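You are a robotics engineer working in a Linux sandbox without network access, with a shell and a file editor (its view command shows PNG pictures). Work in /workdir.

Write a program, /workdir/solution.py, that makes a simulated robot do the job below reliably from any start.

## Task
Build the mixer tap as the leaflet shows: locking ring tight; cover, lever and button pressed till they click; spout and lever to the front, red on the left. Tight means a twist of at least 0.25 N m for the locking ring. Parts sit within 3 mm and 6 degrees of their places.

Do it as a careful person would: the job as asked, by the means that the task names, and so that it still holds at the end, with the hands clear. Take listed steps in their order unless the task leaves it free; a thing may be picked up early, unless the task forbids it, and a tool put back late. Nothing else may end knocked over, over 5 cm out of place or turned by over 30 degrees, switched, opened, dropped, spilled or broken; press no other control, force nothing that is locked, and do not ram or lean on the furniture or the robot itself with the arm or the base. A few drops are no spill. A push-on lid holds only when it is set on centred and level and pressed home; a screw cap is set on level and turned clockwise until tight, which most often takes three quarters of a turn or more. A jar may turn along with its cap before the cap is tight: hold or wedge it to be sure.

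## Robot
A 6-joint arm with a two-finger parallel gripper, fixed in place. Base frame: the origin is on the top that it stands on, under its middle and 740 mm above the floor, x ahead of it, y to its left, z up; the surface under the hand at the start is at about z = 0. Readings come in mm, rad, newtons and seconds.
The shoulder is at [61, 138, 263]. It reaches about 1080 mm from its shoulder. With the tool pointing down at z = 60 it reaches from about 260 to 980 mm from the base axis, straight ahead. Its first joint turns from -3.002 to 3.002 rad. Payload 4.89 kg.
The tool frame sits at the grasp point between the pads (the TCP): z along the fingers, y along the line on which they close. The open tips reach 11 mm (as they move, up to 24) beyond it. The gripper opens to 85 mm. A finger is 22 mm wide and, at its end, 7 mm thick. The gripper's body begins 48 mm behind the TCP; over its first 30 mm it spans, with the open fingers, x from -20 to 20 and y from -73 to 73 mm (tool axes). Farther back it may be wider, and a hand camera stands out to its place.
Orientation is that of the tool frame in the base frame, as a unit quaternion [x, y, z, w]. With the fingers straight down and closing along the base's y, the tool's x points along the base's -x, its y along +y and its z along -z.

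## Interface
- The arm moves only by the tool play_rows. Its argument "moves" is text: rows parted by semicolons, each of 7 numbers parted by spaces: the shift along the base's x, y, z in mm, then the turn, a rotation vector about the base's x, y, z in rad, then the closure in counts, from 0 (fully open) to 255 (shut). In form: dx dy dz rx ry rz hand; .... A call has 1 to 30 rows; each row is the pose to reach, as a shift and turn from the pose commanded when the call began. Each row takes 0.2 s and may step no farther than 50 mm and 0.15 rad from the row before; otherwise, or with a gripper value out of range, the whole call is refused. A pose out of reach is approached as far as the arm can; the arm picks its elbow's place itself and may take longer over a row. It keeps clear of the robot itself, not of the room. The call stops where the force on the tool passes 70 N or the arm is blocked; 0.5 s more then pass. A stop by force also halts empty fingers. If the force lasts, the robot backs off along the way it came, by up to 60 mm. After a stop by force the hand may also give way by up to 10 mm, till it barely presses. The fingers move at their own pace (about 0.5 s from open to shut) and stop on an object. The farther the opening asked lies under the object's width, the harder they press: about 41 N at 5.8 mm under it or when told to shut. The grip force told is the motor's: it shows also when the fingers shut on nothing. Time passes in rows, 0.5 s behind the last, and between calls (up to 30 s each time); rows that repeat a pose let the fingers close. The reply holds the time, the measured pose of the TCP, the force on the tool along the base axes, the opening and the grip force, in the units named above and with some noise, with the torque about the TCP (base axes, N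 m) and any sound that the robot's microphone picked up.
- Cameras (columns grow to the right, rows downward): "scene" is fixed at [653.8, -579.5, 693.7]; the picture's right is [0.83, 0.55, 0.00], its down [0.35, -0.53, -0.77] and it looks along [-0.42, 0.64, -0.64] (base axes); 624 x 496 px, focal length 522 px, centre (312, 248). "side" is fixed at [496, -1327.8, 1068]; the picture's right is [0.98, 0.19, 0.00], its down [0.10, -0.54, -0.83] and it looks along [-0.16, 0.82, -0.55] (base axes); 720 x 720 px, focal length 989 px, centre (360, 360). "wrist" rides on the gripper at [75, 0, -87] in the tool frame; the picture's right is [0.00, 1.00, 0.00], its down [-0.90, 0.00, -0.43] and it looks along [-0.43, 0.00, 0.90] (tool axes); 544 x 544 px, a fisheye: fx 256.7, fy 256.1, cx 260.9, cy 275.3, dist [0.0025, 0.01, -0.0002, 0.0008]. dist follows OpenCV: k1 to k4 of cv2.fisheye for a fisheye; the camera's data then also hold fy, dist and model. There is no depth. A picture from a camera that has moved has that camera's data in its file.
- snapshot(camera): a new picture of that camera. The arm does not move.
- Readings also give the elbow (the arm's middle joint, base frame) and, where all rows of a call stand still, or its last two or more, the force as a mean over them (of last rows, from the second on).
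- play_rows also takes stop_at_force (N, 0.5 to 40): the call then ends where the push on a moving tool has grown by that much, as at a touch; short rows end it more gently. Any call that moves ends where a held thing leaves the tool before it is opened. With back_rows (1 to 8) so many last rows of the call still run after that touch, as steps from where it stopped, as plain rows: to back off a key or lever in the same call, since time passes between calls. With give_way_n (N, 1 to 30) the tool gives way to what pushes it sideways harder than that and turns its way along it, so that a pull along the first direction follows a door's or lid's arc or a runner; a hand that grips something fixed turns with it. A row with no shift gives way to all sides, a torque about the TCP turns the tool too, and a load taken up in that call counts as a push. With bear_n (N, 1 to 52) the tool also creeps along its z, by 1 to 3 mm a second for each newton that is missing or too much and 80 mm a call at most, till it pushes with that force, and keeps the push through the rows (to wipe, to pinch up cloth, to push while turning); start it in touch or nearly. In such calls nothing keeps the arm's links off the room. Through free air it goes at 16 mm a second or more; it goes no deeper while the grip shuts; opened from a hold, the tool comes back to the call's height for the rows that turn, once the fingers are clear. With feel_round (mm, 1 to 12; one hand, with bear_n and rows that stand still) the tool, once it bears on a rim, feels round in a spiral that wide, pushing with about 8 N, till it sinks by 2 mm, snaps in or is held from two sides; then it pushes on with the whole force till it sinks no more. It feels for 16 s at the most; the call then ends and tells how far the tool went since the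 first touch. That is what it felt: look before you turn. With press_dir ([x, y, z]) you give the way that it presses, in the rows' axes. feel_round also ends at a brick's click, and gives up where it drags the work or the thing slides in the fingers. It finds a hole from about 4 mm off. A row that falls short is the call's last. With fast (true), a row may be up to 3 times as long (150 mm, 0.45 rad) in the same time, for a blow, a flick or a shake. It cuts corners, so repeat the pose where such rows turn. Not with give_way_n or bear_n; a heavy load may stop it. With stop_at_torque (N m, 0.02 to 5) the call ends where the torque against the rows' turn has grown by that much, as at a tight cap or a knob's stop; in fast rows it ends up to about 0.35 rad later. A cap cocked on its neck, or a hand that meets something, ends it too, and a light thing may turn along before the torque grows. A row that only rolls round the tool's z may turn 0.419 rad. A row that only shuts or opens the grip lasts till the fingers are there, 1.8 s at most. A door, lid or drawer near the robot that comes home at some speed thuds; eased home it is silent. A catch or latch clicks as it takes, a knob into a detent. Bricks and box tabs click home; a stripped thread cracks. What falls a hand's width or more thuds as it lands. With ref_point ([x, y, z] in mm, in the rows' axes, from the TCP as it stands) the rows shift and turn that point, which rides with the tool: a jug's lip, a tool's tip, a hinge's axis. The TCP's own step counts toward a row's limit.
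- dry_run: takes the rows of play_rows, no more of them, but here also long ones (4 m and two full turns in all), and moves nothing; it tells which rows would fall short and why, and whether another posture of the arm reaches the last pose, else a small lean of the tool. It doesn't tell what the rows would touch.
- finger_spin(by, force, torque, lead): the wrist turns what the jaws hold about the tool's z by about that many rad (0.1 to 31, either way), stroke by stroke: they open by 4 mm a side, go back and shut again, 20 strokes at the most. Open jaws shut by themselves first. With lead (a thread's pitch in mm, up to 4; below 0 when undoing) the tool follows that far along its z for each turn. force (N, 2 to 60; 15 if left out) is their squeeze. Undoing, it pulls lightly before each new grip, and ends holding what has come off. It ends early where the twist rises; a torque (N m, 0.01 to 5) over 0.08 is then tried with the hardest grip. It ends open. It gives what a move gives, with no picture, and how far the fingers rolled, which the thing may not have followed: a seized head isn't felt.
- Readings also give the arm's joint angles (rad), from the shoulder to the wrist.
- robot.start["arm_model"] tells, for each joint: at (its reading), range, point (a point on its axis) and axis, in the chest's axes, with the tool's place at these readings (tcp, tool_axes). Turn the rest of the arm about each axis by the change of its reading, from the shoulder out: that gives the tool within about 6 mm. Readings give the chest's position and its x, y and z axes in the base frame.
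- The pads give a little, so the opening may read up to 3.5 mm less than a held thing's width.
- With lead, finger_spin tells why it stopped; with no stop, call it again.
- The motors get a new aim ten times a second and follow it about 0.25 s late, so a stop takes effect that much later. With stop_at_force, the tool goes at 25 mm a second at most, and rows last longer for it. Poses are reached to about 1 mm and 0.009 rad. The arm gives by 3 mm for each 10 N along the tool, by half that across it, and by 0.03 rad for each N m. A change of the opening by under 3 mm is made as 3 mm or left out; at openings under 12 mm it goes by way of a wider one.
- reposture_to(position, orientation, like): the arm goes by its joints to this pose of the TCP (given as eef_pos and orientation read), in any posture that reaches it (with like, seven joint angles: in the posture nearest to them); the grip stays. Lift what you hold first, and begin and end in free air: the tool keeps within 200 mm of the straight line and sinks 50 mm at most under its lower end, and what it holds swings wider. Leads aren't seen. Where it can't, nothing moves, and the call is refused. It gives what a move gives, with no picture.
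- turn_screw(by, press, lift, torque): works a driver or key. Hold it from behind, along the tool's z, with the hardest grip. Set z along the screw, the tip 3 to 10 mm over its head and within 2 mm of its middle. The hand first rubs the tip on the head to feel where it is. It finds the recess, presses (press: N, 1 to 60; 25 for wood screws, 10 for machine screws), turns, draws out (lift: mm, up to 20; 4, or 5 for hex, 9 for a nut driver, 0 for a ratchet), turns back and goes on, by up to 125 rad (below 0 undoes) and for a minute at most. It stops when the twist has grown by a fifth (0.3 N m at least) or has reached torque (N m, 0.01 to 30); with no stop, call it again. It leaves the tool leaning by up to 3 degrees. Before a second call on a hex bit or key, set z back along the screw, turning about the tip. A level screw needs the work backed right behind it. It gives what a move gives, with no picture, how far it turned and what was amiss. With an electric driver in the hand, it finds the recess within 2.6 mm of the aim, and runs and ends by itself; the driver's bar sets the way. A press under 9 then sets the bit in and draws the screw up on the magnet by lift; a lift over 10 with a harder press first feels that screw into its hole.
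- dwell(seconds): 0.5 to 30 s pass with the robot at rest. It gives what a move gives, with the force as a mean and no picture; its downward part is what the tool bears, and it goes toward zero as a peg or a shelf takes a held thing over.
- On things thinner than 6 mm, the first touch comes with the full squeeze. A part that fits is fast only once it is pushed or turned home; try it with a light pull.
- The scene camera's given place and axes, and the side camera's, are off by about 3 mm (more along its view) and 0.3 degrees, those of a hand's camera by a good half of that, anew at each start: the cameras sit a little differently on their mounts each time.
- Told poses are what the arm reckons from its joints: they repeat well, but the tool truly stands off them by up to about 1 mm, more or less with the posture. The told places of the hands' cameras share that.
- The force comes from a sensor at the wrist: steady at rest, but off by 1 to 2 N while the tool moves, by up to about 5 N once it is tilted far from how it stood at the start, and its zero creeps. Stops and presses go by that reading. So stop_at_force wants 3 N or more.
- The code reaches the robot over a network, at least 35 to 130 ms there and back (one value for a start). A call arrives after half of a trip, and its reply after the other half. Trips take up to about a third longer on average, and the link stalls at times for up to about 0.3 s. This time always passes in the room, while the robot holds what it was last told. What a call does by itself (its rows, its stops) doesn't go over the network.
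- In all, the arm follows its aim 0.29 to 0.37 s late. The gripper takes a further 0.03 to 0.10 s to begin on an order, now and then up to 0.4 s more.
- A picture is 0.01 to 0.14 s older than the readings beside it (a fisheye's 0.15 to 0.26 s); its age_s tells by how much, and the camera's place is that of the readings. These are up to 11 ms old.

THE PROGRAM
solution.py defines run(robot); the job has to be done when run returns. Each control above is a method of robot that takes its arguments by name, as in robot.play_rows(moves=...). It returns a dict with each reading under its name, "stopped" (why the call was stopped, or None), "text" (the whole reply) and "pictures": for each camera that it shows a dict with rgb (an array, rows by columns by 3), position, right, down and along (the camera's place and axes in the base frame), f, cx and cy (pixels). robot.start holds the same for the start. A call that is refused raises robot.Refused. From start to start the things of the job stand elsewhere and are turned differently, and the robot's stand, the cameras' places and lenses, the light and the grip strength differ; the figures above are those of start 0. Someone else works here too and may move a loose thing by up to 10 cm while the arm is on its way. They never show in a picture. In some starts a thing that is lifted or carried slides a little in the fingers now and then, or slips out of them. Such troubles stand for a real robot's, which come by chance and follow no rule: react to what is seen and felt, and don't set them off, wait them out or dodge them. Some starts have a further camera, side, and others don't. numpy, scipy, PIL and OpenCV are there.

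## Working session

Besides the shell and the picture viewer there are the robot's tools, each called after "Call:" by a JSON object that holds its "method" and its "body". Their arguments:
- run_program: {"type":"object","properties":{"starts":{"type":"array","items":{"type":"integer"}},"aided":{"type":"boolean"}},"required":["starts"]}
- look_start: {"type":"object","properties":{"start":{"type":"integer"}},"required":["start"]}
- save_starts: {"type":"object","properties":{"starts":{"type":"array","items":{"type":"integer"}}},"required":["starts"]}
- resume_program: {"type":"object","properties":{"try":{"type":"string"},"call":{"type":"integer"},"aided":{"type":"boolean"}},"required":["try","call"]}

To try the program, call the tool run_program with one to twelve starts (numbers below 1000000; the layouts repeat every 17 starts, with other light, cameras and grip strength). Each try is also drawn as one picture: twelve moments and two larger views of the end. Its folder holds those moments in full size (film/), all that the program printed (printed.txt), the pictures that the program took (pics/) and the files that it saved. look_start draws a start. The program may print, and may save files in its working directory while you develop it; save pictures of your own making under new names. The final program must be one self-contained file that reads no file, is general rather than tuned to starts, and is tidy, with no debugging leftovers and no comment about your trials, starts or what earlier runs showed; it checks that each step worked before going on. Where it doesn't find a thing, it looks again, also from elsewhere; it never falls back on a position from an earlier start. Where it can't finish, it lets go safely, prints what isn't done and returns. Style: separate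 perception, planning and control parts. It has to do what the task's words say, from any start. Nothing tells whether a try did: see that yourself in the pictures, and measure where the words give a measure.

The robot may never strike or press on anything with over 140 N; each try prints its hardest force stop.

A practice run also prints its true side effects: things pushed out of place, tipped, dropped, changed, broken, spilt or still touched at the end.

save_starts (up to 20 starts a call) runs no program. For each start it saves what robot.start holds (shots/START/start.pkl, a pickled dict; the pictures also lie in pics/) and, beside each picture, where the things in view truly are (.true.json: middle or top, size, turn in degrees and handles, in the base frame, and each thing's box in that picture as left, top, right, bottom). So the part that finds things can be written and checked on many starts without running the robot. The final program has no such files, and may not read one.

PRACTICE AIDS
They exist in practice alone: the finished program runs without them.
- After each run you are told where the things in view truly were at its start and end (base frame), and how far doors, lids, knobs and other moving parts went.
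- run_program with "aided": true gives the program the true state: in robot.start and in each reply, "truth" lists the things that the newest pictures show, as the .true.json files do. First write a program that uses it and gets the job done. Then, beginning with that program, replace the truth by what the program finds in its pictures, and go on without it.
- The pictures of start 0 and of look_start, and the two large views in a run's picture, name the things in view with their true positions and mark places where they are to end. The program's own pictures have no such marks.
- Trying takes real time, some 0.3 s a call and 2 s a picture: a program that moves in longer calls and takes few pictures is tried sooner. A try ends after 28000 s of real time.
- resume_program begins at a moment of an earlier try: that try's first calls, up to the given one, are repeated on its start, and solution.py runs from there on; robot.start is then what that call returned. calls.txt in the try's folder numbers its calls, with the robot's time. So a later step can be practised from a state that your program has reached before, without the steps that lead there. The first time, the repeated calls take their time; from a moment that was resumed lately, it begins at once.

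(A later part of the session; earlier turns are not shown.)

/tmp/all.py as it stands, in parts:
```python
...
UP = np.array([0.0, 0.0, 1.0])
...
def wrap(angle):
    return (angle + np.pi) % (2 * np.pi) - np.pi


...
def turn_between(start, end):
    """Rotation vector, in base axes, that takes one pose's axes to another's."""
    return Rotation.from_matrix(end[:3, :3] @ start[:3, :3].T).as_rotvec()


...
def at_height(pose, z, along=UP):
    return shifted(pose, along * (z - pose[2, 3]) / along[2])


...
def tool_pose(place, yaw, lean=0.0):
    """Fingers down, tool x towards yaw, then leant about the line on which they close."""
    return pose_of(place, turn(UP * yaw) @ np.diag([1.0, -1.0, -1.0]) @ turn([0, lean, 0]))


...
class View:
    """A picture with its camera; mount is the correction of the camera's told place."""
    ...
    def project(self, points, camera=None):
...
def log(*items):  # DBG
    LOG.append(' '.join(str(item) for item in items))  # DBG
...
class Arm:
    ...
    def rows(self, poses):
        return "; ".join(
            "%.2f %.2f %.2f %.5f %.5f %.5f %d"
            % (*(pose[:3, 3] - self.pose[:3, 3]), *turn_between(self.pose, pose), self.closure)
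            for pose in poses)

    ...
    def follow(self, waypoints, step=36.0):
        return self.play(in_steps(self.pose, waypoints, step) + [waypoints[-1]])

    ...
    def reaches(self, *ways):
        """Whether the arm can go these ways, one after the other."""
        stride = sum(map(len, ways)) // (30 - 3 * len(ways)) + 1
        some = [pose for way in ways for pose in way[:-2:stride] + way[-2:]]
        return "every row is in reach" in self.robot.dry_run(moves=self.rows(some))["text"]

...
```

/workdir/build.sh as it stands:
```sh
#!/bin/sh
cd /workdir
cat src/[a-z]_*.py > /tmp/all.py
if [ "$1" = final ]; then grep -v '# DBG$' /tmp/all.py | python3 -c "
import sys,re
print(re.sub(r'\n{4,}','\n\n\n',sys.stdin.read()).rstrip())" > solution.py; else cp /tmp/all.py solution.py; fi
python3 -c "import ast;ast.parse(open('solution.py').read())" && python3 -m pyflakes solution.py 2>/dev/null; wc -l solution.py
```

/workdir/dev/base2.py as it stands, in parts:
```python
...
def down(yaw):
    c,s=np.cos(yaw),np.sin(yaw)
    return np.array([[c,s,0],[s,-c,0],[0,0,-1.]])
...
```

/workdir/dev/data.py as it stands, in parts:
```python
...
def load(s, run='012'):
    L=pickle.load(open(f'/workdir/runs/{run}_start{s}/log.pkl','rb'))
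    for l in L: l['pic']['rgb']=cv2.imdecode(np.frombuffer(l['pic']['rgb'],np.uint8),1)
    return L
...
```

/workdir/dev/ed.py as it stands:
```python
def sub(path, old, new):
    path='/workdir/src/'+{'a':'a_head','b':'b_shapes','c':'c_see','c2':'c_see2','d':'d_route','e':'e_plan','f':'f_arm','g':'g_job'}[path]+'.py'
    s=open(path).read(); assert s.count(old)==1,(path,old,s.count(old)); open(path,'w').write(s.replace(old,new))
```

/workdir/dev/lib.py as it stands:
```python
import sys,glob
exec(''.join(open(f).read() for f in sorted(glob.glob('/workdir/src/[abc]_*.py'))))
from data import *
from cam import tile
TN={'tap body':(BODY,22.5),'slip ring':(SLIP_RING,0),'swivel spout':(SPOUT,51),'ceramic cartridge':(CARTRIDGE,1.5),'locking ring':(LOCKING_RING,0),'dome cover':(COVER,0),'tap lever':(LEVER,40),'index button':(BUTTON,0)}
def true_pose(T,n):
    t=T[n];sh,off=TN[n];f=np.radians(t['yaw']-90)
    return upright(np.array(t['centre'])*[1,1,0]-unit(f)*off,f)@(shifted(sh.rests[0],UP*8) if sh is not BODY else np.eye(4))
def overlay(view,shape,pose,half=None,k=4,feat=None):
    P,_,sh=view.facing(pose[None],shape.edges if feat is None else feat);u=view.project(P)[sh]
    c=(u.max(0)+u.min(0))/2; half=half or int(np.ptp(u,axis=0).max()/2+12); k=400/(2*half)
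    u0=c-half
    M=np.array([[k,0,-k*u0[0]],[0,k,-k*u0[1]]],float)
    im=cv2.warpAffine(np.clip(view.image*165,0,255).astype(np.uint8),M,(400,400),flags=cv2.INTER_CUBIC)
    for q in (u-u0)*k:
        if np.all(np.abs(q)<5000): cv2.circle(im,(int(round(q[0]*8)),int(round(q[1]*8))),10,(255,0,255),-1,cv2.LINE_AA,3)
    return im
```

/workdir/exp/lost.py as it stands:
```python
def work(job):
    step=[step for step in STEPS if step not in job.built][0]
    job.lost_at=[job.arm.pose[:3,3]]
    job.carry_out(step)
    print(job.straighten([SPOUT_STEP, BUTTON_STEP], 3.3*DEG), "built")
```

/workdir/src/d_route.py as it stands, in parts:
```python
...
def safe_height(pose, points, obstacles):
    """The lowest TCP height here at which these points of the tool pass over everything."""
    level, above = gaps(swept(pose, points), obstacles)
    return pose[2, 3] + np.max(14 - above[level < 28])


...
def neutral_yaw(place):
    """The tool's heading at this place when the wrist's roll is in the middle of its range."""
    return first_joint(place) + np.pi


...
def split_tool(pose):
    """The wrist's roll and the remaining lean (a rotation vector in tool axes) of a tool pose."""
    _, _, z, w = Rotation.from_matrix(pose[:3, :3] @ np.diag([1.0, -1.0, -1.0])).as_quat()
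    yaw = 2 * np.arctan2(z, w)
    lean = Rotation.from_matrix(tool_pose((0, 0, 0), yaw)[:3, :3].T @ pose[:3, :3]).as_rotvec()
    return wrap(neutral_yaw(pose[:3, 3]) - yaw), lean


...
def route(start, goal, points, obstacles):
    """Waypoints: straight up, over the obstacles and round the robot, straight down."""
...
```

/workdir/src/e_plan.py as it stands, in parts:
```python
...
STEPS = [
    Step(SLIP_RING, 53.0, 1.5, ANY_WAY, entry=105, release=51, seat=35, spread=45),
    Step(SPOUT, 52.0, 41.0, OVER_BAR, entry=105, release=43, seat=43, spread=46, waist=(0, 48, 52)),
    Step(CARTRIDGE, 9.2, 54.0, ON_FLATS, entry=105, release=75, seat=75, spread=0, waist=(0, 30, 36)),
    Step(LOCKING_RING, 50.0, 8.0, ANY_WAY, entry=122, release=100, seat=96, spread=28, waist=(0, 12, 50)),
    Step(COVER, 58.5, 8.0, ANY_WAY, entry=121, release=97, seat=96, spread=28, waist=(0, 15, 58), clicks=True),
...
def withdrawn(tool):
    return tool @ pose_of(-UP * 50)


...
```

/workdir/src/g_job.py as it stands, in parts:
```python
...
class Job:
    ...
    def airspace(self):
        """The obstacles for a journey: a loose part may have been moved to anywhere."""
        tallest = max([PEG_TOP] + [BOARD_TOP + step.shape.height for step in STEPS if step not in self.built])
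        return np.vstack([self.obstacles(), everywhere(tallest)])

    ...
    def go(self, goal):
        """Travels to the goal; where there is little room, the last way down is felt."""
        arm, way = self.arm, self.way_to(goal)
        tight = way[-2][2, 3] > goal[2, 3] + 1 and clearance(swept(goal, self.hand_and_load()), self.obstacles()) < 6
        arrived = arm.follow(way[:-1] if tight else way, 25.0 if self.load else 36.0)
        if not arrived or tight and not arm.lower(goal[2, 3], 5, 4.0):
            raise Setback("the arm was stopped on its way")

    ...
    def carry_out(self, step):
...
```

```bash
cd /workdir; awk '/tilt 50 -> 0/{f=1} f' runs/055_start91/log.txt | head -16 | cut -c1-160; cat dev/data.py | head -40; cd dev; python3 - <<'E'
from lib import *
L=load(91,'055')
S=[r for r in L if r['tag']=='survey']
from PIL import Image
ims=[]
for r in S[2:4]+[S[5],S[12]]:
    v=r['view'] if 'view' in r else View(r['pic'],r['mount'])
    p=v.project(np.array([[215.,-357,16]]))[0]
    x,y=p.round().astype(int)
    im=np.clip(v.image*165,0,255).astype(np.uint8)[max(y-40,0):y+40,max(x-40,0):x+40]
    ims.append(cv2.resize(im,(400,400),interpolation=cv2.INTER_CUBIC))
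Image.fromarray(np.hstack(ims)).save('/tmp/a.png')
E
```

```text
   stand up: pick lean 0 put lean 50 tilt 50 -> 0 [-6.   0.  19.2  1. ]
      t524 [ 167.4 -328.6   79.5] F[ 0.2 -0.8 -0.1] w35.6 
      t528 [ 167.7 -328.8   34.5] F[ 0.2 -0.2  0. ] w35.6 
      t529 [ 167.7 -328.4   36.6] F[ 0.3 -0.3  0.2] w35.6 
      t530 [ 167.7 -328.5   36.5] F[-0.1 -0.1 -0.6] w18.8 
      t531 [ 167.7 -328.5   36.5] F[-0.1 -0.1 -0.5] w18.8 
      t534 [ 206.8 -359.4   60.1] F[-0.7  0.5  1.4] w18.8 
      t538 [ 206.2 -359.6   33.8] F[-1.4  0.8  2. ] w18.8 stopped in row 16: FORCE; 's line, as far along as the tool got
      t539 [ 206.2 -359.6   33.8] F[-1.2  0.7  0.8] w36.0 
      t542 [ 188.7 -371.    52. ] F[-0.6  0.6  0.7] w36.0 out of reach, approached as far as the arm can: row 7 (row 7: the arm would meet the robot's body; sho
      t542 [ 188.7 -371.    51.9] F[-0.8  0.5  0.7] w36.0 out of reach, approached as far as the arm can: row 1 (row 1: the arm would meet the robot's body; sho
      t544 [ 188.3 -371.2   52.5] F[-0.8  0.4  0.7] w36.0 
      t546 [ 187.9 -371.    98.3] F[-1.2  0.6  1.5] w36.0 
   search button [ 216. -353.   16.] []
   search button [ 216. -353.   16.] []
   search button [ 771. -303.    0.] []
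import pickle, cv2, numpy as np, glob, os
def load(s, run='012'):
    L=pickle.load(open(f'/workdir/runs/{run}_start{s}/log.pkl','rb'))
    for l in L: l['pic']['rgb']=cv2.imdecode(np.frombuffer(l['pic']['rgb'],np.uint8),1)
    return L
STARTS=[0,1,2,3,4,6,7,8,10,15,16]Traceback (most recent call last):
  File "<stdin>", line 6, in <module>
IndexError: list index out of range
```

View /tmp/a.png

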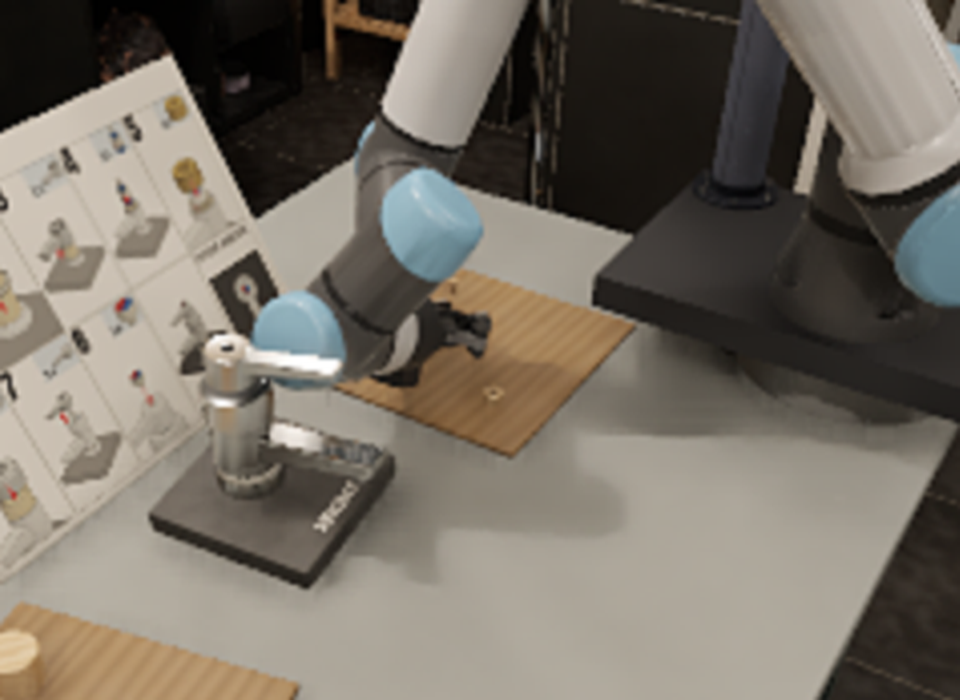

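```bash
cd /workdir/dev; python3 - <<'E'
from ed import sub
sub('f', '''        return "every row is in reach" in self.robot.dry_run(moves=self.rows(some))["text"]
''', '''        text = self.robot.dry_run(moves=self.rows(some))["text"]
        if "every row is in reach" not in text: log('      dry', some[-1][:3, 3].round(), text[:260].replace('\\n', ' / '))  # DBG
        return "every row is in reach" in text
''')
E
cd ..; cat > exp/lost2.py <<'E'
def work(job):
    step=[step for step in STEPS if step not in job.built][0]
    job.lost_at=[job.arm.pose[:3,3]]
    try:
        job.carry_out(step)
    except GiveUp as e:
        log('GIVEUP', e, job.arm.reading['joint angles'], split_tool(job.arm.pose))
        a=job.arm; p=a.pose[:3,3]
        roll,_=split_tool(a.pose)
        up=tool_pose(p+UP*40, neutral_yaw(p)-roll)
        log('unlean', a.reaches([up]))
        a.follow([up]); log(a.reading['joint angles'])
        job.lost_at=[p]
        job.carry_out(step)
E
python3 exp/res.py 053 91 6 exp/lost2.py
```

```text
(no output)
```

Call:
{"method": "resume_program", "body": {"try": "053_start91", "call": 274}}

```text
start 91: the program ran to its end; ended at 592 s after 97 calls; force stops 0; side effects: none; picture: runs/056_start91/film.png
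truly, at the start (base frame, mm): slip ring middle [848.0, -214.0, 19.0], turned -168.0 degrees; swivel spout middle [744.0, -322.0, 35.0], turned -167.0 degrees; ceramic cartridge middle [820.0, -290.0, 44.0], turned -68.0 degrees; locking ring middle [304.0, -221.0, 21.0], turned -137.0 degrees; dome cover middle [257.0, -389.0, 23.0], turned -74.0 degrees; tap lever middle [134.0, -322.0, 30.0], turned -23.0 degrees; index button middle [238.0, -214.0, 16.0], turned 77.0 degrees; tap body middle [480.0, -330.0, 53.0], turned -180.0 degrees; spout board middle [798.0, -287.0, 19.0], turned -168.0 degrees; leaflet middle [479.0, -558.0, 133.0], turned -180.0 degrees
truly, at the end (base frame, mm): slip ring middle [479.0, -354.0, 39.0], turned 159.0 degrees; swivel spout middle [481.0, -302.0, 70.0], turned 179.0 degrees; dome cover middle [480.0, -353.0, 111.0], turned -88.0 degrees; tap lever middle [480.0, -313.0, 153.0], turned 180.0 degrees; index button middle [480.0, -353.0, 160.0], turned -179.0 degrees; tap body middle [480.0, -330.0, 53.0], turned 180.0 degrees; leaflet middle [479.0, -558.0, 133.0], turned -180.0 degrees; lever board middle [195.0, -320.0, 11.0], turned -180.0 degrees; spout board middle [798.0, -287.0, 19.0], turned -168.0 degrees
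Trying again: the fingers met something beside the button.
```

```bash
cd /workdir; awk '/tilt [45][0-9] -> 0/{f=1} f' runs/056_start91/log.txt | cut -c1-330 | awk '!/dry/ || n++<5' | head -36
```

```text
   stand up: pick lean 0 put lean 49 tilt 49 -> 0 [-6.  -0.  19.2  1. ]
      t521 [ 193.3 -329.9   79.5] F[ 0.5 -0.7  0.2] w35.6 
      t524 [ 193.3 -330.4   34. ] F[ 0.3 -0.5  0.5] w35.6 
      t526 [ 193.1 -330.6   36. ] F[ 0.  -0.6 -0.2] w35.6 
      t527 [ 193.1 -330.6   35.9] F[ 0.1 -0.5 -0.2] w18.4 
      t528 [ 193.1 -330.6   35.9] F[ 0.1 -0.5 -0.4] w18.4 
      t531 [ 135.  -337.9   59.9] F[-0.9  0.9  1.3] w18.4 
      t535 [ 134.8 -337.9   34. ] F[-1.1  0.6  1.9] w18.4 stopped in row 16: FORCE; 's line, as far along as the tool got
      t536 [ 134.8 -337.9   33.9] F[-1.2  0.7  1.2] w36.0 
      t539 [ 115.  -370.4   66.1] F[-0.9  1.3  1.4] w36.0 
      t540 [ 115.  -370.5   77.4] F[-1.4  1.   0.6] w36.0 
      t543 [ 129.1 -402.1  250.3] F[ 0.3 -0.4 -0.7] w85.2 
      picture
   search button [ 141. -328.   17.] [([140, -333, 23], 0, 0.76), ([141, -332, 15], 53, 0.45), ([141, -331, 16], 62, 0.43)]
      t548 [ 128.9 -407.2   93.6] F[ 0.2 -0.6  0.7] w85.2 
      picture
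      t551 [ 143.8 -336.9   93.3] F[-0.1 -1.  -0.2] w85.2 
      picture
   spot button 0.51 [ 140.4 -332.7   21.9] tilt 25.7 [0.58, 0.51] [0.3 2.6 4.3 | -6.3 32.8 138.3]
      dry [  -4. -320.   93.] would fall short: row 4, 5, 6, 7, 8, 9, 10 (row 4: the arm would meet the robot's body; short by 10.0 mm and 0.157 rad; no clear posture reaches the last pose from here; it does with the tool turned by [0.052, 0.524, 0.0] rad about the base axes)
      t557 [ 282.3 -364.9   92.7] F[ 0.3 -0.3 -0.2] w85.2 
      picture
   spot button 0.91 [ 140.3 -332.3   21.2] tilt 0.9 [0.93, 0.0, 0.91] [-0.1 0.3 -1.9 | -0.7 0.6 -0.1]
      dry [ 481. -353.  185.] would fall short: row 7, 8, 9, 10 (row 7: joint 6 at its end (1 is at the shoulder); short by 7.0 mm and 1.518 rad; another posture of the arm reaches the last pose)
   grip yaw 15 lean 0 room 50.6
      t562 [ 188.3 -343.8   89.4] F[ 0.9 -0.3 -0.5] w85.2 
      t564 [ 140.7 -332.1   87. ] F[ 0.7 -0.5 -0.1] w85.2 
      picture
   above 0.90 last 0.82 [ 140.3 -332.4   22. ] tilt 1.0 [-0.0 -0.0 0.8 | -0.3 -0.5 0.1]
   settled 0.87 [0.1 0.0 1.0 | 1.0 -0.1 -0.0]
      t565 [ 140.6 -332.6   59.1] F[-0.1 -0.9  0.3] w30.4 
      t568 [ 140.5 -332.8   38.7] F[-0.1 -1.2  0.5] w30.4 
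      t568 [ 140.6 -332.4   40.7] F[ 0.1 -0.6  0.1] w30.4 
      t570 [ 140.6 -332.1   40.7] F[ 0.3 -1.   0.1] w18.0 
      t571 [ 140.6 -332.1   40.6] F[ 0.5 -0.6  0.3] w18.0 
      t572 [ 140.4 -332.    42.9] F[-0.2 -1.1 -0.4] w18.0 
```

```bash
cd /workdir/dev; python3 - <<'E'
from ed import sub
sub('d', '''    """Waypoints: straight up, over the obstacles and round the robot, straight down."""
    (roll0, lean0), (roll1, lean1) = split_tool(start), split_tool(goal)
    a, b = start[:3, 3], goal[:3, 3]
''', '''    """Waypoints: straight up, out of any steep lean, over the obstacles and round the robot, straight down."""
    (roll0, lean0), (roll1, lean1) = split_tool(start), split_tool(goal)
    a, b = start[:3, 3], goal[:3, 3]
    if np.linalg.norm(lean0) > 0.75:
        turning = [start, tool_pose(a, neutral_yaw(a) - roll0)]
        height = max(a[2], *(safe_height(pose, points, obstacles) for pose in turning))
        leant, level = (at_height(pose, height) for pose in turning)
        return [leant] + route(level, goal, points, obstacles)
''')
sub('g', '''route(tool, put, points, self.airspace())):
                return tool, put''', '''route(tool, put, points, self.airspace()) + [withdrawn(put)]):
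                return tool, put''')
E
cd ..; grep -n -E '^ *[0-9]+ 54[0-9]\.' runs/055_start91/calls.txt | head -12;  python3 exp/res.py 053 91 6 exp/lost.py
```

```text
336:336 541.5 s play_rows
337:337 542.4 s play_rows
338:338 543.5 s play_rows
339:339 545.6 s play_rows
340:340 545.6 s dry_run
341:341 545.7 s dry_run
342:342 545.7 s dry_run
343:343 545.8 s dry_run
344:344 545.9 s dry_run
345:345 545.9 s dry_run
346:346 546.0 s dry_run
347:347 546.0 s dry_run
```

```bash
cd /workdir; cat > exp/lost3.py <<'E'
def work(job):
    step=[step for step in STEPS if step not in job.built][0]
    job.lost_at=[np.array([216,-353,16.])]
    log(job.arm.reading['joint angles'], split_tool(job.arm.pose))
    job.carry_out(step)
E
python3 exp/res.py 053 91 6 exp/lost3.py; grep -v DBG solution.py | awk 'length>120' | head -3
```

```text
    job.mount=np.array([[0.9999993697120797, 0.0001361456190952015, 0.0011144683994340886, 1.1952615416819299], [-0.00013483548417591868, 0.9999992999386659, -0.0011755601099111375, -0.07759075876231236], [-0.0011146276665967756, 0.0011754090990837632, 0.9999986880084468, -2.0780020327081274], [0.0, 0.0, 0.0, 1.0]]); job.body=np.array([[-0.0017453283658982466, -0.9999984769132878, 0.0, 480.8], [0.9999984769132878, -0.0017453283658982466, 0.0, -353.3], [0.0, 0.0, 1.0, -0.0], [0.0, 0.0, 0.0, 1.0]])
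```

Call:
{"method": "resume_program", "body": {"try": "055_start91", "call": 339}}

```text
start 91: the program ran to its end; ended at 628 s after 62 calls; force stops 0; side effects: none; picture: runs/057_start91/film.png
truly, at the start (base frame, mm): slip ring middle [848.0, -214.0, 19.0], turned -168.0 degrees; swivel spout middle [744.0, -322.0, 35.0], turned -167.0 degrees; ceramic cartridge middle [820.0, -290.0, 44.0], turned -68.0 degrees; locking ring middle [304.0, -221.0, 21.0], turned -137.0 degrees; dome cover middle [257.0, -389.0, 23.0], turned -74.0 degrees; tap lever middle [134.0, -322.0, 30.0], turned -23.0 degrees; index button middle [238.0, -214.0, 16.0], turned 77.0 degrees; tap body middle [480.0, -330.0, 53.0], turned -180.0 degrees; spout board middle [798.0, -287.0, 19.0], turned -168.0 degrees; leaflet middle [479.0, -558.0, 133.0], turned -180.0 degrees
truly, at the end (base frame, mm): slip ring middle [479.0, -354.0, 39.0], turned 159.0 degrees; swivel spout middle [481.0, -302.0, 70.0], turned 179.0 degrees; dome cover middle [480.0, -353.0, 111.0], turned -88.0 degrees; tap lever middle [480.0, -313.0, 153.0], turned 180.0 degrees; index button middle [480.0, -353.0, 160.0], turned -179.0 degrees; tap body middle [480.0, -330.0, 53.0], turned 180.0 degrees; leaflet middle [479.0, -558.0, 133.0], turned -180.0 degrees; lever board middle [195.0, -320.0, 11.0], turned -180.0 degrees; spout board middle [798.0, -287.0, 19.0], turned -168.0 degrees
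Trying again: the arm was stopped on its way.
```

```bash
cd /workdir; cat runs/057_start91/log.txt | cut -c1-330 | head -24
```

```text
      t547 [ 188.6 -370.6  106.4] F[-1.1  0.4  0.8] w35.6 
[-1.895, 0.422, 0.0, 2.11, 1.726, 1.117, 0.548] (np.float64(1.063577015872104), array([ 1.35239567e-01,  8.91178090e-01, -1.59518245e-17]))
STEP button
      t551 [ 217.9 -421.4  234.5] F[-0.2 -0.4 -0.1] w84.8 
      t552 [ 220.9 -428.   249.8] F[ 0.3 -0.3 -0.2] w84.8 
      picture
   search button [ 216. -353.   16.] [([215, -355, 23], 0, 0.75), ([215, -355, 16], 53, 0.42)]
      t558 [ 219.2 -429.8  106.2] F[ 0.2 -0.8 -0.1] w84.8 
      picture
      t560 [ 218.8 -358.3   93.3] F[ 0.1 -0.8  0. ] w84.8 
      picture
   spot button 0.42 [ 214.7 -355.6   20.3] tilt 51.4 [0.42, 0.51] [2.6 3.6 1.0 | -12.9 54.8 80.5]
      dry [  71. -375.   93.] would fall short: row 9, 10 (row 9: the arm would meet the robot's body; short by 20.0 mm and 0.297 rad; no clear posture reaches the last pose from here; it does with the tool turned by [0.262, 0.035, 0.0] rad about the base axes)
      t566 [ 359.9 -355.7   92.9] F[-0.4 -0.2  0.2] w84.8 
      picture
   spot button 0.91 [ 214.8 -355.4   21.8] tilt 0.5 [0.92, 0.23, 0.91] [0.1 -0.1 -1.3 | 0.2 0.5 0.2]
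      dry [ 481. -353.  185.] would fall short: row 7, 8, 9, 10, 11, 12 (row 7: joint 6 at its end (1 is at the shoulder); short by 7.0 mm and 1.484 rad; another posture of the arm reaches the last pose)
      dry [ 481. -353.  185.] would fall short: row 7, 8, 9, 10, 11 (row 7: joint 6 at its end (1 is at the shoulder); short by 8.0 mm and 1.501 rad; another posture of the arm reaches the last pose)
      dry [ 481. -353.  185.] would fall short: row 7, 8, 9, 10, 11, 12, 13, 14 (row 7: joint 6 at its end (1 is at the shoulder); short by 6.0 mm and 1.466 rad; another posture of the arm reaches the last pose)
      dry [ 481. -353.  185.] would fall short: row 7, 8, 9, 10 (row 7: joint 6 at its end (1 is at the shoulder); short by 8.0 mm and 1.518 rad; another posture of the arm reaches the last pose)
   grip yaw 45 lean 0 room 27.3
      t571 [ 264.9 -355.5   89.8] F[-0.1 -0.3 -0.1] w84.8 
      t573 [ 214.9 -355.6   87.9] F[ 0.4 -0.8  0. ] w84.8 
      picture
```

```bash
cd /workdir; grep -n -B3 -A3 'stopped on' runs/057_start91/log.txt | cut -c1-250; cat > exp/dry.py <<'E'
def work(job):
    a=job.arm
    p=np.array([500,100,300.])
    job.go(tool_pose(p,neutral_yaw(p)+2.5))
    print(a.reading['joint angles'])
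    def t(vs):
        try: print(np.round([v[2] for v in vs],2), job.arm.robot.dry_run(moves='; '.join('0 0 0 %f %f %f 0'%tuple(v) for v in vs))['text'][:150])
        except job.arm.robot.Refused as e: print('REFUSED',e)
    A=[-1,-2,-3,-3.5,-4.5,-5]
    t([(0,0,x) for x in A])
    t([(0,0,wrap(x)) for x in A])
    t([(0,0,wrap(x)) for x in A+A[::-1]])
    t([(0,0,wrap(x)) for x in A+A[::-1]+A])
    t([(0,0,x) for x in A+A[::-1]])
    t([(0,0,x) for x in A+A[::-1]+A])
    def un(poses):
        out=[np.zeros(3)]
        for q in poses:
            v=turn_between(a.pose,q); o=v*(1-2*np.pi/max(np.linalg.norm(v),1e-9))
            out.append(min((v,o),key=lambda w:np.linalg.norm(w-out[-1])))
        return out[1:]
    ps=[tool_pose(p,neutral_yaw(p)+2.5-x,0.4*x/5.2) for x in np.linspace(0,5.2,10)]
    t(un(ps)); print(np.round(un(ps),2))
E
python3 exp/res.py 053 91 6 exp/dry.py
```

```text
32-      t581 [ 215.  -355.3   42.2] F[ 0.  -0.5  0.1] w18.0 
33-      t583 [ 215.2 -355.    86.6] F[ 0.  -0.9 -0.4] w18.0 
34-      t585 [ 300.8 -355.   126.5] F[-0.2 -0.7 -0.4] w7.2 stopped in row 6: the held thing left the tool; the commanded pose is now the measured one
35:Trying again: the arm was stopped on its way.
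36-      t586 [ 300.9 -354.9  126.5] F[-0.3 -0.9 -0.3] w19.2 
37-STEP button
38-      t589 [ 271.6 -429.1  250.1] F[-0.1 -0.4 -0.3] w85.2 
```

Call:
{"method": "resume_program", "body": {"try": "053_start91", "call": 274}}

```text
start 91: the program ran to its end; ended at 441 s after 10 calls; force stops 0; side effects: none; picture: runs/058_start91/film.png
truly, at the start (base frame, mm): slip ring middle [848.0, -214.0, 19.0], turned -168.0 degrees; swivel spout middle [744.0, -322.0, 35.0], turned -167.0 degrees; ceramic cartridge middle [820.0, -290.0, 44.0], turned -68.0 degrees; locking ring middle [304.0, -221.0, 21.0], turned -137.0 degrees; dome cover middle [257.0, -389.0, 23.0], turned -74.0 degrees; tap lever middle [134.0, -322.0, 30.0], turned -23.0 degrees; index button middle [238.0, -214.0, 16.0], turned 77.0 degrees; tap body middle [480.0, -330.0, 53.0], turned -180.0 degrees; spout board middle [798.0, -287.0, 19.0], turned -168.0 degrees; leaflet middle [479.0, -558.0, 133.0], turned -180.0 degrees
truly, at the end (base frame, mm): slip ring middle [479.0, -354.0, 39.0], turned 159.0 degrees; swivel spout middle [481.0, -302.0, 70.0], turned 179.0 degrees; dome cover middle [480.0, -353.0, 111.0], turned -88.0 degrees; tap lever middle [480.0, -313.0, 153.0], turned 180.0 degrees; index button middle [381.0, -310.0, 8.0], turned -26.0 degrees
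[-0.079, -0.08, 0.0, 2.03, 1.953, 1.571, -2.506]
[-1.  -2.  -3.  -3.5 -4.5 -5. ] every row is in reach
[-1.   -2.   -3.    2.78  1.78  1.28] would fall short: row 4, 5, 6 (row 4: joint 6 at its end (1 is at the shoulder); short by 1.0 mm and 2.234 rad; another posture of the arm reaches the
[-1.   -2.   -3.    2.78  1.78  1.28  1.28  1.78  2.78 -3.   -2.   -1.  ] would fall short: row 4, 5, 6, 7, 8, 9, 10 (row 4: joint 6 at its end (1 is at the shoulder); short by 1.0 mm and 2.234 rad; another posture of the ar
[-1.   -2.   -3.    2.78  1.78  1.28  1.28  1.78  2.78 -3.   -2.   -1.
 -1.   -2.   -3.    2.78  1.78  1.28] would fall short: row 4, 5, 6, 7, 8, 9, 10, 16, 17, 18 (row 4: joint 6 at its end (1 is at the shoulder); short by 1.0 mm and 2.234 rad; another postu
[-1.  -2.  -3.  -3.5 -4.5 -5.  -5.  -4.5 -3.5 -3.  -2.  -1. ] every row is in reach
[-1.  -2.  -3.  -3.5 -4.5 -5.  -5.  -4.5 -3.5 -3.  -2.  -1.  -1.  -2.
 -3.  -3.5 -4.5 -5. ] every row is in reach
[ 0.   -0.58 -1.15 -1.73 -2.3  -2.87 -3.43 -3.97 -4.46 -4.78] every row is in reach
[[ 0.    0.    0.  ]
 [-0.04 -0.02 -0.58]
 [-0.09 -0.03 -1.15]
 [-0.15  0.   -1.73]
 [-0.21  0.07 -2.3 ]
 [-0.27  0.18 -2.87]
 [-0.3   0.36 -3.43]
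 [-0.27  0.63 -3.97]
 [-0.13  1.08 -4.46]
 [ 0.32  1.85 -4.78]]
```

```bash
cd /workdir/dev; python3 - <<'E'
from ed import sub
sub('f', '''        return "; ".join(
            "%.2f %.2f %.2f %.5f %.5f %.5f %d"
            % (*(pose[:3, 3] - self.pose[:3, 3]), *turn_between(self.pose, pose), self.closure)
            for pose in poses)
''', '''        """The poses as text; a turn that grows past half a circle keeps its sense."""
        rows, swing = [], np.zeros(3)
        for pose in poses:
            short = turn_between(self.pose, pose)
            long = short * (1 - 2 * np.pi / (np.linalg.norm(short) + 1e-9))
            swing = short if np.linalg.norm(short - swing) <= np.linalg.norm(long - swing) else long
            rows.append("%.2f %.2f %.2f %.5f %.5f %.5f %d" % (*(pose - self.pose)[:3, 3], *swing, self.closure))
        return "; ".join(rows)
''')
E
cd ..; ./build.sh final; awk 'length>120' solution.py; ./build.sh
```

```text
1883 solution.py
1934 solution.py
```

Call:
{"method": "run_program", "body": {"starts": [96,97,98,99,100,101,102,103,104,105,106,107]}}

```text
start 96: the program ran to its end; ended at 434 s after 248 calls; force stops 0; side effects: none; picture: runs/059_start96/film.png
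truly, at the start (base frame, mm): slip ring middle [235.0, 315.0, 19.0], turned -84.0 degrees; swivel spout middle [330.0, 200.0, 35.0], turned -84.0 degrees; ceramic cartridge middle [305.0, 276.0, 44.0], turned -133.0 degrees; locking ring middle [381.0, -287.0, 21.0], turned 25.0 degrees; dome cover middle [285.0, -306.0, 23.0], turned 64.0 degrees; tap lever middle [345.0, -390.0, 30.0], turned -87.0 degrees; index button middle [235.0, -387.0, 16.0], turned -119.0 degrees; spout board middle [301.0, 257.0, 19.0], turned -84.0 degrees; tap body middle [331.0, -20.0, 53.0], turned -90.0 degrees; leaflet middle [558.0, -24.0, 133.0], turned -91.0 degrees
truly, at the end (base frame, mm): slip ring middle [352.0, -19.0, 39.0], turned -101.0 degrees; swivel spout middle [302.0, -19.0, 70.0], turned -91.0 degrees; ceramic cartridge middle [351.0, -19.0, 111.0], turned -90.0 degrees; locking ring middle [353.0, -19.0, 108.0], turned 36.0 degrees; dome cover middle [353.0, -19.0, 111.0], turned 138.0 degrees; tap lever middle [312.0, -19.0, 153.0], turned -90.0 degrees; index button middle [352.0, -19.0, 160.0], turned -90.0 degrees; tap body middle [330.0, -19.0, 53.0], turned -90.0 degrees; leaflet middle [558.0, -24.0, 133.0], turned -91.0 degrees; spout board middle [301.0, 257.0, 19.0], turned -84.0 degrees; lever board middle [311.0, -312.0, 11.0], turned -87.0 degrees
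The tap is built.

start 97: the program ran to its end; ended at 495 s after 266 calls; force stops 0; side effects: none; picture: runs/059_start97/film.png
truly, at the start (base frame, mm): slip ring middle [245.0, 264.0, 19.0], turned -96.0 degrees; swivel spout middle [316.0, 131.0, 35.0], turned -95.0 degrees; ceramic cartridge middle [363.0, 209.0, 44.0], turned -21.0 degrees; locking ring middle [291.0, -370.0, 21.0], turned -15.0 degrees; dome cover middle [231.0, -510.0, 23.0], turned 98.0 degrees; tap lever middle [350.0, -485.0, 30.0], turned -90.0 degrees; index button middle [387.0, -427.0, 16.0], turned 160.0 degrees; leaflet middle [552.0, -120.0, 133.0], turned -90.0 degrees; lever board middle [320.0, -405.0, 11.0], turned -90.0 degrees; tap body middle [331.0, -120.0, 53.0], turned -90.0 degrees
truly, at the end (base frame, mm): slip ring middle [354.0, -120.0, 39.0], turned -131.0 degrees; swivel spout middle [302.0, -119.0, 70.0], turned -91.0 degrees; ceramic cartridge middle [352.0, -119.0, 111.0], turned -90.0 degrees; locking ring middle [353.0, -119.0, 108.0], turned 41.0 degrees; dome cover middle [353.0, -119.0, 111.0], turned -155.0 degrees; tap lever middle [313.0, -119.0, 153.0], turned -90.0 degrees; index button middle [353.0, -119.0, 160.0], turned -89.0 degrees; tap body middle [330.0, -119.0, 53.0], turned -90.0 degrees; leaflet middle [552.0, -120.0, 133.0], turned -90.0 degrees; lever board middle [320.0, -405.0, 11.0], turned -90.0 degrees; spout board middle [299.0, 194.0, 19.0], turned -95.0 degrees
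The tap is built.

start 98: the program ran to its end; ended at 497 s after 266 calls; force stops 0; side effects: none; picture: runs/059_start98/film.png
truly, at the start (base frame, mm): slip ring middle [-6.0, 321.0, 19.0], turned -49.0 degrees; swivel spout middle [138.0, 279.0, 35.0], turned -49.0 degrees; ceramic cartridge middle [89.0, 441.0, 44.0], turned 136.0 degrees; locking ring middle [496.0, 10.0, 21.0], turned 53.0 degrees; dome cover middle [470.0, -131.0, 23.0], turned -173.0 degrees; tap lever middle [562.0, -103.0, 30.0], turned -133.0 degrees; index button middle [412.0, -67.0, 16.0], turned -89.0 degrees; leaflet middle [522.0, 250.0, 133.0], turned -39.0 degrees; tap body middle [319.0, 149.0, 53.0], turned -45.0 degrees
truly, at the end (base frame, mm): slip ring middle [334.0, 165.0, 39.0], turned -83.0 degrees; swivel spout middle [298.0, 129.0, 70.0], turned -46.0 degrees; ceramic cartridge middle [334.0, 164.0, 111.0], turned -44.0 degrees; locking ring middle [334.0, 165.0, 108.0], turned 86.0 degrees; dome cover middle [334.0, 165.0, 111.0], turned -124.0 degrees; tap lever middle [306.0, 137.0, 153.0], turned -45.0 degrees; index button middle [335.0, 165.0, 160.0], turned -44.0 degrees; tap body middle [318.0, 149.0, 53.0], turned -45.0 degrees; leaflet middle [522.0, 250.0, 133.0], turned -39.0 degrees; spout board middle [82.0, 311.0, 19.0], turned -49.0 degrees; lever board middle [486.0, -97.0, 11.0], turned -38.0 degrees
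The tap is built.

start 99: the program ran to its end; ended at 523 s after 273 calls; force stops 0; side effects: none; picture: runs/059_start99/film.png
truly, at the start (base frame, mm): slip ring middle [779.0, -245.0, 19.0], turned -179.0 degrees; swivel spout middle [656.0, -330.0, 35.0], turned -179.0 degrees; ceramic cartridge middle [720.0, -320.0, 44.0], turned -84.0 degrees; locking ring middle [275.0, -398.0, 21.0], turned 123.0 degrees; dome cover middle [260.0, -239.0, 23.0], turned -18.0 degrees; tap lever middle [148.0, -393.0, 30.0], turned -37.0 degrees; index button middle [287.0, -311.0, 16.0], turned -69.0 degrees; leaflet middle [480.0, -552.0, 133.0], turned -180.0 degrees; tap body middle [480.0, -330.0, 53.0], turned -180.0 degrees; lever board middle [188.0, -316.0, 11.0], turned -180.0 degrees
truly, at the end (base frame, mm): slip ring middle [480.0, -354.0, 39.0], turned 91.0 degrees; swivel spout middle [481.0, -302.0, 70.0], turned 178.0 degrees; ceramic cartridge middle [480.0, -352.0, 111.0], turned 180.0 degrees; locking ring middle [480.0, -353.0, 108.0], turned 95.0 degrees; dome cover middle [480.0, -353.0, 111.0], turned -33.0 degrees; tap lever middle [480.0, -313.0, 153.0], turned 180.0 degrees; index button middle [480.0, -353.0, 160.0], turned -179.0 degrees; tap body middle [480.0, -331.0, 53.0], turned 180.0 degrees; leaflet middle [480.0, -552.0, 133.0], turned -180.0 degrees; spout board middle [715.0, -306.0, 19.0], turned -179.0 degrees; lever board middle [188.0, -316.0, 11.0], turned -180.0 degrees
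Trying again: the arm was stopped on its way.
The tap is built.

start 100: the program ran to its end; ended at 543 s after 313 calls; force stops 0; side effects: none; picture: runs/059_start100/film.png
truly, at the start (base frame, mm): slip ring middle [253.0, 525.0, 19.0], turned -89.0 degrees; swivel spout middle [339.0, 402.0, 35.0], turned -88.0 degrees; ceramic cartridge middle [291.0, 463.0, 44.0], turned 71.0 degrees; locking ring middle [236.0, -90.0, 21.0], turned -143.0 degrees; dome cover middle [364.0, -104.0, 23.0], turned -178.0 degrees; tap lever middle [373.0, -197.0, 30.0], turned 98.0 degrees; index button middle [429.0, -93.0, 16.0], turned -135.0 degrees; leaflet middle [558.0, 187.0, 133.0], turned -92.0 degrees; tap body middle [331.0, 180.0, 53.0], turned -90.0 degrees; lever board middle [320.0, -105.0, 11.0], turned -90.0 degrees
truly, at the end (base frame, mm): slip ring middle [352.0, 178.0, 39.0], turned -160.0 degrees; swivel spout middle [301.0, 181.0, 70.0], turned -93.0 degrees; ceramic cartridge middle [351.0, 179.0, 111.0], turned -92.0 degrees; dome cover middle [352.0, 178.0, 111.0], turned -137.0 degrees; tap lever middle [312.0, 180.0, 153.0], turned -92.0 degrees; index button middle [352.0, 179.0, 160.0], turned -92.0 degrees; tap body middle [329.0, 179.0, 53.0], turned -92.0 degrees; leaflet middle [558.0, 187.0, 133.0], turned -92.0 degrees; spout board middle [314.0, 461.0, 19.0], turned -89.0 degrees; lever board middle [320.0, -105.0, 11.0], turned -90.0 degrees
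The tap is built.

start 101: the program ran to its end; ended at 473 s after 300 calls; force stops 0; side effects: none; picture: runs/059_start101/film.png
truly, at the start (base frame, mm): slip ring middle [226.0, 396.0, 19.0], turned -83.0 degrees; swivel spout middle [323.0, 282.0, 35.0], turned -83.0 degrees; ceramic cartridge middle [372.0, 405.0, 44.0], turned 92.0 degrees; locking ring middle [234.0, -193.0, 21.0], turned 112.0 degrees; dome cover middle [234.0, -311.0, 23.0], turned 151.0 degrees; tap lever middle [372.0, -240.0, 30.0], turned 111.0 degrees; index button middle [319.0, -108.0, 16.0], turned -101.0 degrees; spout board middle [293.0, 339.0, 19.0], turned -83.0 degrees; tap body middle [331.0, 80.0, 53.0], turned -90.0 degrees
truly, at the end (base frame, mm): slip ring middle [354.0, 79.0, 39.0], turned -136.0 degrees; swivel spout middle [302.0, 81.0, 70.0], turned -92.0 degrees; ceramic cartridge middle [352.0, 79.0, 111.0], turned -90.0 degrees; locking ring middle [353.0, 79.0, 108.0], turned 153.0 degrees; dome cover middle [353.0, 79.0, 111.0], turned -135.0 degrees; tap lever middle [313.0, 79.0, 153.0], turned -90.0 degrees; index button middle [353.0, 79.0, 160.0], turned -91.0 degrees; tap body middle [331.0, 80.0, 53.0], turned -90.0 degrees; leaflet middle [551.0, 63.0, 133.0], turned -91.0 degrees; spout board middle [292.0, 339.0, 19.0], turned -83.0 degrees; lever board middle [314.0, -210.0, 11.0], turned -90.0 degrees
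The tap is built.

start 102: the program ran to its end; ended at 489 s after 262 calls; force stops 0; side effects: none; picture: runs/059_start102/film.png
truly, at the start (base frame, mm): slip ring middle [-10.0, 345.0, 19.0], turned -57.0 degrees; swivel spout middle [127.0, 284.0, 35.0], turned -57.0 degrees; ceramic cartridge middle [121.0, 391.0, 44.0], turned -152.0 degrees; locking ring middle [457.0, 8.0, 21.0], turned -79.0 degrees; dome cover middle [387.0, -81.0, 23.0], turned -77.0 degrees; tap lever middle [584.0, -108.0, 30.0], turned 29.0 degrees; index button middle [526.0, -187.0, 16.0], turned 54.0 degrees; leaflet middle [417.0, 368.0, 133.0], turned -46.0 degrees; tap body middle [319.0, 149.0, 53.0], turned -45.0 degrees; lever board middle [513.0, -60.0, 11.0], turned -45.0 degrees
truly, at the end (base frame, mm): slip ring middle [335.0, 166.0, 39.0], turned -93.0 degrees; swivel spout middle [298.0, 130.0, 70.0], turned -46.0 degrees; ceramic cartridge middle [333.0, 164.0, 111.0], turned -44.0 degrees; locking ring middle [334.0, 165.0, 108.0], turned -41.0 degrees; dome cover middle [334.0, 165.0, 111.0], turned 6.0 degrees; tap lever middle [306.0, 137.0, 153.0], turned -45.0 degrees; index button middle [334.0, 165.0, 160.0], turned -46.0 degrees; tap body middle [318.0, 150.0, 53.0], turned -45.0 degrees; leaflet middle [417.0, 368.0, 133.0], turned -46.0 degrees; lever board middle [513.0, -60.0, 11.0], turned -45.0 degrees; spout board middle [76.0, 322.0, 19.0], turned -57.0 degrees
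The tap is built.

start 103: the program ran to its end; ended at 456 s after 273 calls; force stops 0; side effects: none; picture: runs/059_start103/film.png
truly, at the start (base frame, mm): slip ring middle [214.0, 236.0, 19.0], turned -79.0 degrees; swivel spout middle [318.0, 128.0, 35.0], turned -79.0 degrees; ceramic cartridge middle [383.0, 235.0, 44.0], turned -178.0 degrees; locking ring middle [211.0, -307.0, 21.0], turned 67.0 degrees; dome cover middle [242.0, -429.0, 23.0], turned -97.0 degrees; tap lever middle [366.0, -468.0, 30.0], turned -54.0 degrees; index button middle [241.0, -507.0, 16.0], turned -102.0 degrees; leaflet middle [561.0, -82.0, 133.0], turned -90.0 degrees; tap body middle [331.0, -120.0, 53.0], turned -90.0 degrees; lever board middle [303.0, -425.0, 11.0], turned -97.0 degrees
truly, at the end (base frame, mm): slip ring middle [354.0, -120.0, 39.0], turned -23.0 degrees; swivel spout middle [302.0, -119.0, 70.0], turned -91.0 degrees; ceramic cartridge middle [351.0, -120.0, 111.0], turned -89.0 degrees; locking ring middle [353.0, -119.0, 108.0], turned 128.0 degrees; dome cover middle [353.0, -119.0, 111.0], turned -20.0 degrees; tap lever middle [313.0, -120.0, 153.0], turned -89.0 degrees; index button middle [353.0, -120.0, 160.0], turned -89.0 degrees; tap body middle [331.0, -120.0, 53.0], turned -90.0 degrees; leaflet middle [561.0, -82.0, 133.0], turned -90.0 degrees; spout board middle [284.0, 183.0, 19.0], turned -80.0 degrees; lever board middle [303.0, -425.0, 11.0], turned -97.0 degrees
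The tap is built.

start 104: the program ran to its end; ended at 490 s after 271 calls; force stops 0; side effects: none; picture: runs/059_start104/film.png
truly, at the start (base frame, mm): slip ring middle [227.0, 401.0, 19.0], turned -88.0 degrees; swivel spout middle [315.0, 280.0, 35.0], turned -88.0 degrees; ceramic cartridge middle [313.0, 342.0, 44.0], turned -160.0 degrees; locking ring middle [326.0, -96.0, 21.0], turned 51.0 degrees; dome cover middle [422.0, -276.0, 23.0], turned -34.0 degrees; tap lever middle [368.0, -178.0, 30.0], turned 93.0 degrees; index button middle [253.0, -308.0, 16.0], turned -6.0 degrees; leaflet middle [561.0, 84.0, 133.0], turned -92.0 degrees; tap body middle [331.0, 80.0, 53.0], turned -90.0 degrees
truly, at the end (base frame, mm): slip ring middle [353.0, 79.0, 39.0], turned -136.0 degrees; swivel spout middle [302.0, 80.0, 70.0], turned -91.0 degrees; ceramic cartridge middle [351.0, 79.0, 111.0], turned -90.0 degrees; locking ring middle [353.0, 79.0, 108.0], turned 80.0 degrees; dome cover middle [353.0, 79.0, 111.0], turned -61.0 degrees; tap lever middle [313.0, 78.0, 153.0], turned -89.0 degrees; index button middle [353.0, 79.0, 160.0], turned -89.0 degrees; tap body middle [330.0, 79.0, 53.0], turned -90.0 degrees; leaflet middle [561.0, 84.0, 133.0], turned -92.0 degrees; spout board middle [289.0, 339.0, 19.0], turned -88.0 degrees; lever board middle [323.0, -205.0, 11.0], turned -90.0 degrees
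Trying again: the fingers did not close on the cover.
The tap is built.

start 105: the program ran to its end; ended at 475 s after 264 calls; force stops 0; side effects: none; picture: runs/059_start105/film.png
truly, at the start (base frame, mm): slip ring middle [-10.0, 363.0, 19.0], turned -54.0 degrees; swivel spout middle [130.0, 310.0, 35.0], turned -54.0 degrees; ceramic cartridge middle [107.0, 387.0, 44.0], turned 105.0 degrees; locking ring middle [452.0, 57.0, 21.0], turned -39.0 degrees; dome cover middle [400.0, -72.0, 23.0], turned -169.0 degrees; tap lever middle [575.0, -20.0, 30.0], turned 82.0 degrees; index button middle [395.0, 34.0, 16.0], turned -10.0 degrees; spout board middle [77.0, 345.0, 19.0], turned -54.0 degrees; leaflet middle [440.0, 341.0, 133.0], turned -45.0 degrees; tap body middle [283.0, 184.0, 53.0], turned -45.0 degrees
truly, at the end (base frame, mm): slip ring middle [299.0, 201.0, 39.0], turned -90.0 degrees; swivel spout middle [262.0, 165.0, 70.0], turned -46.0 degrees; ceramic cartridge middle [297.0, 199.0, 111.0], turned -45.0 degrees; locking ring middle [299.0, 201.0, 108.0], turned -7.0 degrees; dome cover middle [299.0, 201.0, 111.0], turned -95.0 degrees; tap lever middle [270.0, 172.0, 153.0], turned -45.0 degrees; index button middle [299.0, 200.0, 160.0], turned -44.0 degrees; tap body middle [283.0, 185.0, 53.0], turned -45.0 degrees; leaflet middle [440.0, 341.0, 133.0], turned -45.0 degrees; spout board middle [76.0, 345.0, 19.0], turned -54.0 degrees; lever board middle [477.0, -25.0, 11.0], turned -45.0 degrees
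The tap is built.

start 106: the program ran to its end; ended at 477 s after 255 calls; force stops 1, the hardest at 70 N; side effects: none; picture: runs/059_start106/film.png
truly, at the start (base frame, mm): slip ring middle [2.0, 315.0, 19.0], turned -58.0 degrees; swivel spout middle [139.0, 252.0, 35.0], turned -58.0 degrees; ceramic cartridge middle [85.0, 418.0, 44.0], turned 39.0 degrees; locking ring middle [468.0, -17.0, 21.0], turned -162.0 degrees; dome cover middle [520.0, -137.0, 23.0], turned 43.0 degrees; tap lever middle [637.0, -101.0, 30.0], turned 100.0 degrees; index button middle [385.0, -54.0, 16.0], turned -103.0 degrees; lever board middle [501.0, -69.0, 11.0], turned -50.0 degrees; tap body middle [319.0, 149.0, 53.0], turned -45.0 degrees; leaflet middle [468.0, 313.0, 133.0], turned -44.0 degrees
truly, at the end (base frame, mm): slip ring middle [335.0, 165.0, 39.0], turned -85.0 degrees; swivel spout middle [298.0, 130.0, 70.0], turned -46.0 degrees; ceramic cartridge middle [333.0, 165.0, 111.0], turned -44.0 degrees; locking ring middle [334.0, 166.0, 108.0], turned -100.0 degrees; dome cover middle [334.0, 166.0, 111.0], turned 121.0 degrees; tap lever middle [307.0, 137.0, 153.0], turned -44.0 degrees; index button middle [334.0, 166.0, 160.0], turned -45.0 degrees; tap body middle [318.0, 150.0, 53.0], turned -45.0 degrees; leaflet middle [468.0, 313.0, 133.0], turned -44.0 degrees; spout board middle [88.0, 291.0, 19.0], turned -58.0 degrees; lever board middle [505.0, -71.0, 11.0], turned -50.0 degrees
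The tap is built.

start 107: the program ran to its end; ended at 496 s after 267 calls; force stops 0; side effects: none; picture: runs/059_start107/film.png
truly, at the start (base frame, mm): slip ring middle [214.0, 328.0, 19.0], turned -101.0 degrees; swivel spout middle [270.0, 188.0, 35.0], turned -101.0 degrees; ceramic cartridge middle [343.0, 247.0, 44.0], turned 175.0 degrees; locking ring middle [346.0, -258.0, 21.0], turned -86.0 degrees; dome cover middle [255.0, -411.0, 23.0], turned -14.0 degrees; tap lever middle [385.0, -347.0, 30.0], turned 104.0 degrees; index button middle [394.0, -270.0, 16.0], turned 93.0 degrees; leaflet middle [552.0, 0.0, 133.0], turned -90.0 degrees; tap body middle [331.0, -20.0, 53.0], turned -90.0 degrees
truly, at the end (base frame, mm): slip ring middle [354.0, -20.0, 39.0], turned -149.0 degrees; swivel spout middle [302.0, -19.0, 70.0], turned -91.0 degrees; ceramic cartridge middle [352.0, -19.0, 111.0], turned -91.0 degrees; locking ring middle [353.0, -20.0, 108.0], turned -52.0 degrees; dome cover middle [353.0, -20.0, 111.0], turned 60.0 degrees; tap lever middle [313.0, -20.0, 153.0], turned -90.0 degrees; index button middle [353.0, -19.0, 160.0], turned -89.0 degrees; tap body middle [331.0, -20.0, 53.0], turned -90.0 degrees; leaflet middle [552.0, 0.0, 133.0], turned -90.0 degrees; spout board middle [259.0, 252.0, 19.0], turned -101.0 degrees; lever board middle [296.0, -331.0, 11.0], turned -86.0 degrees
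The tap is built.
```

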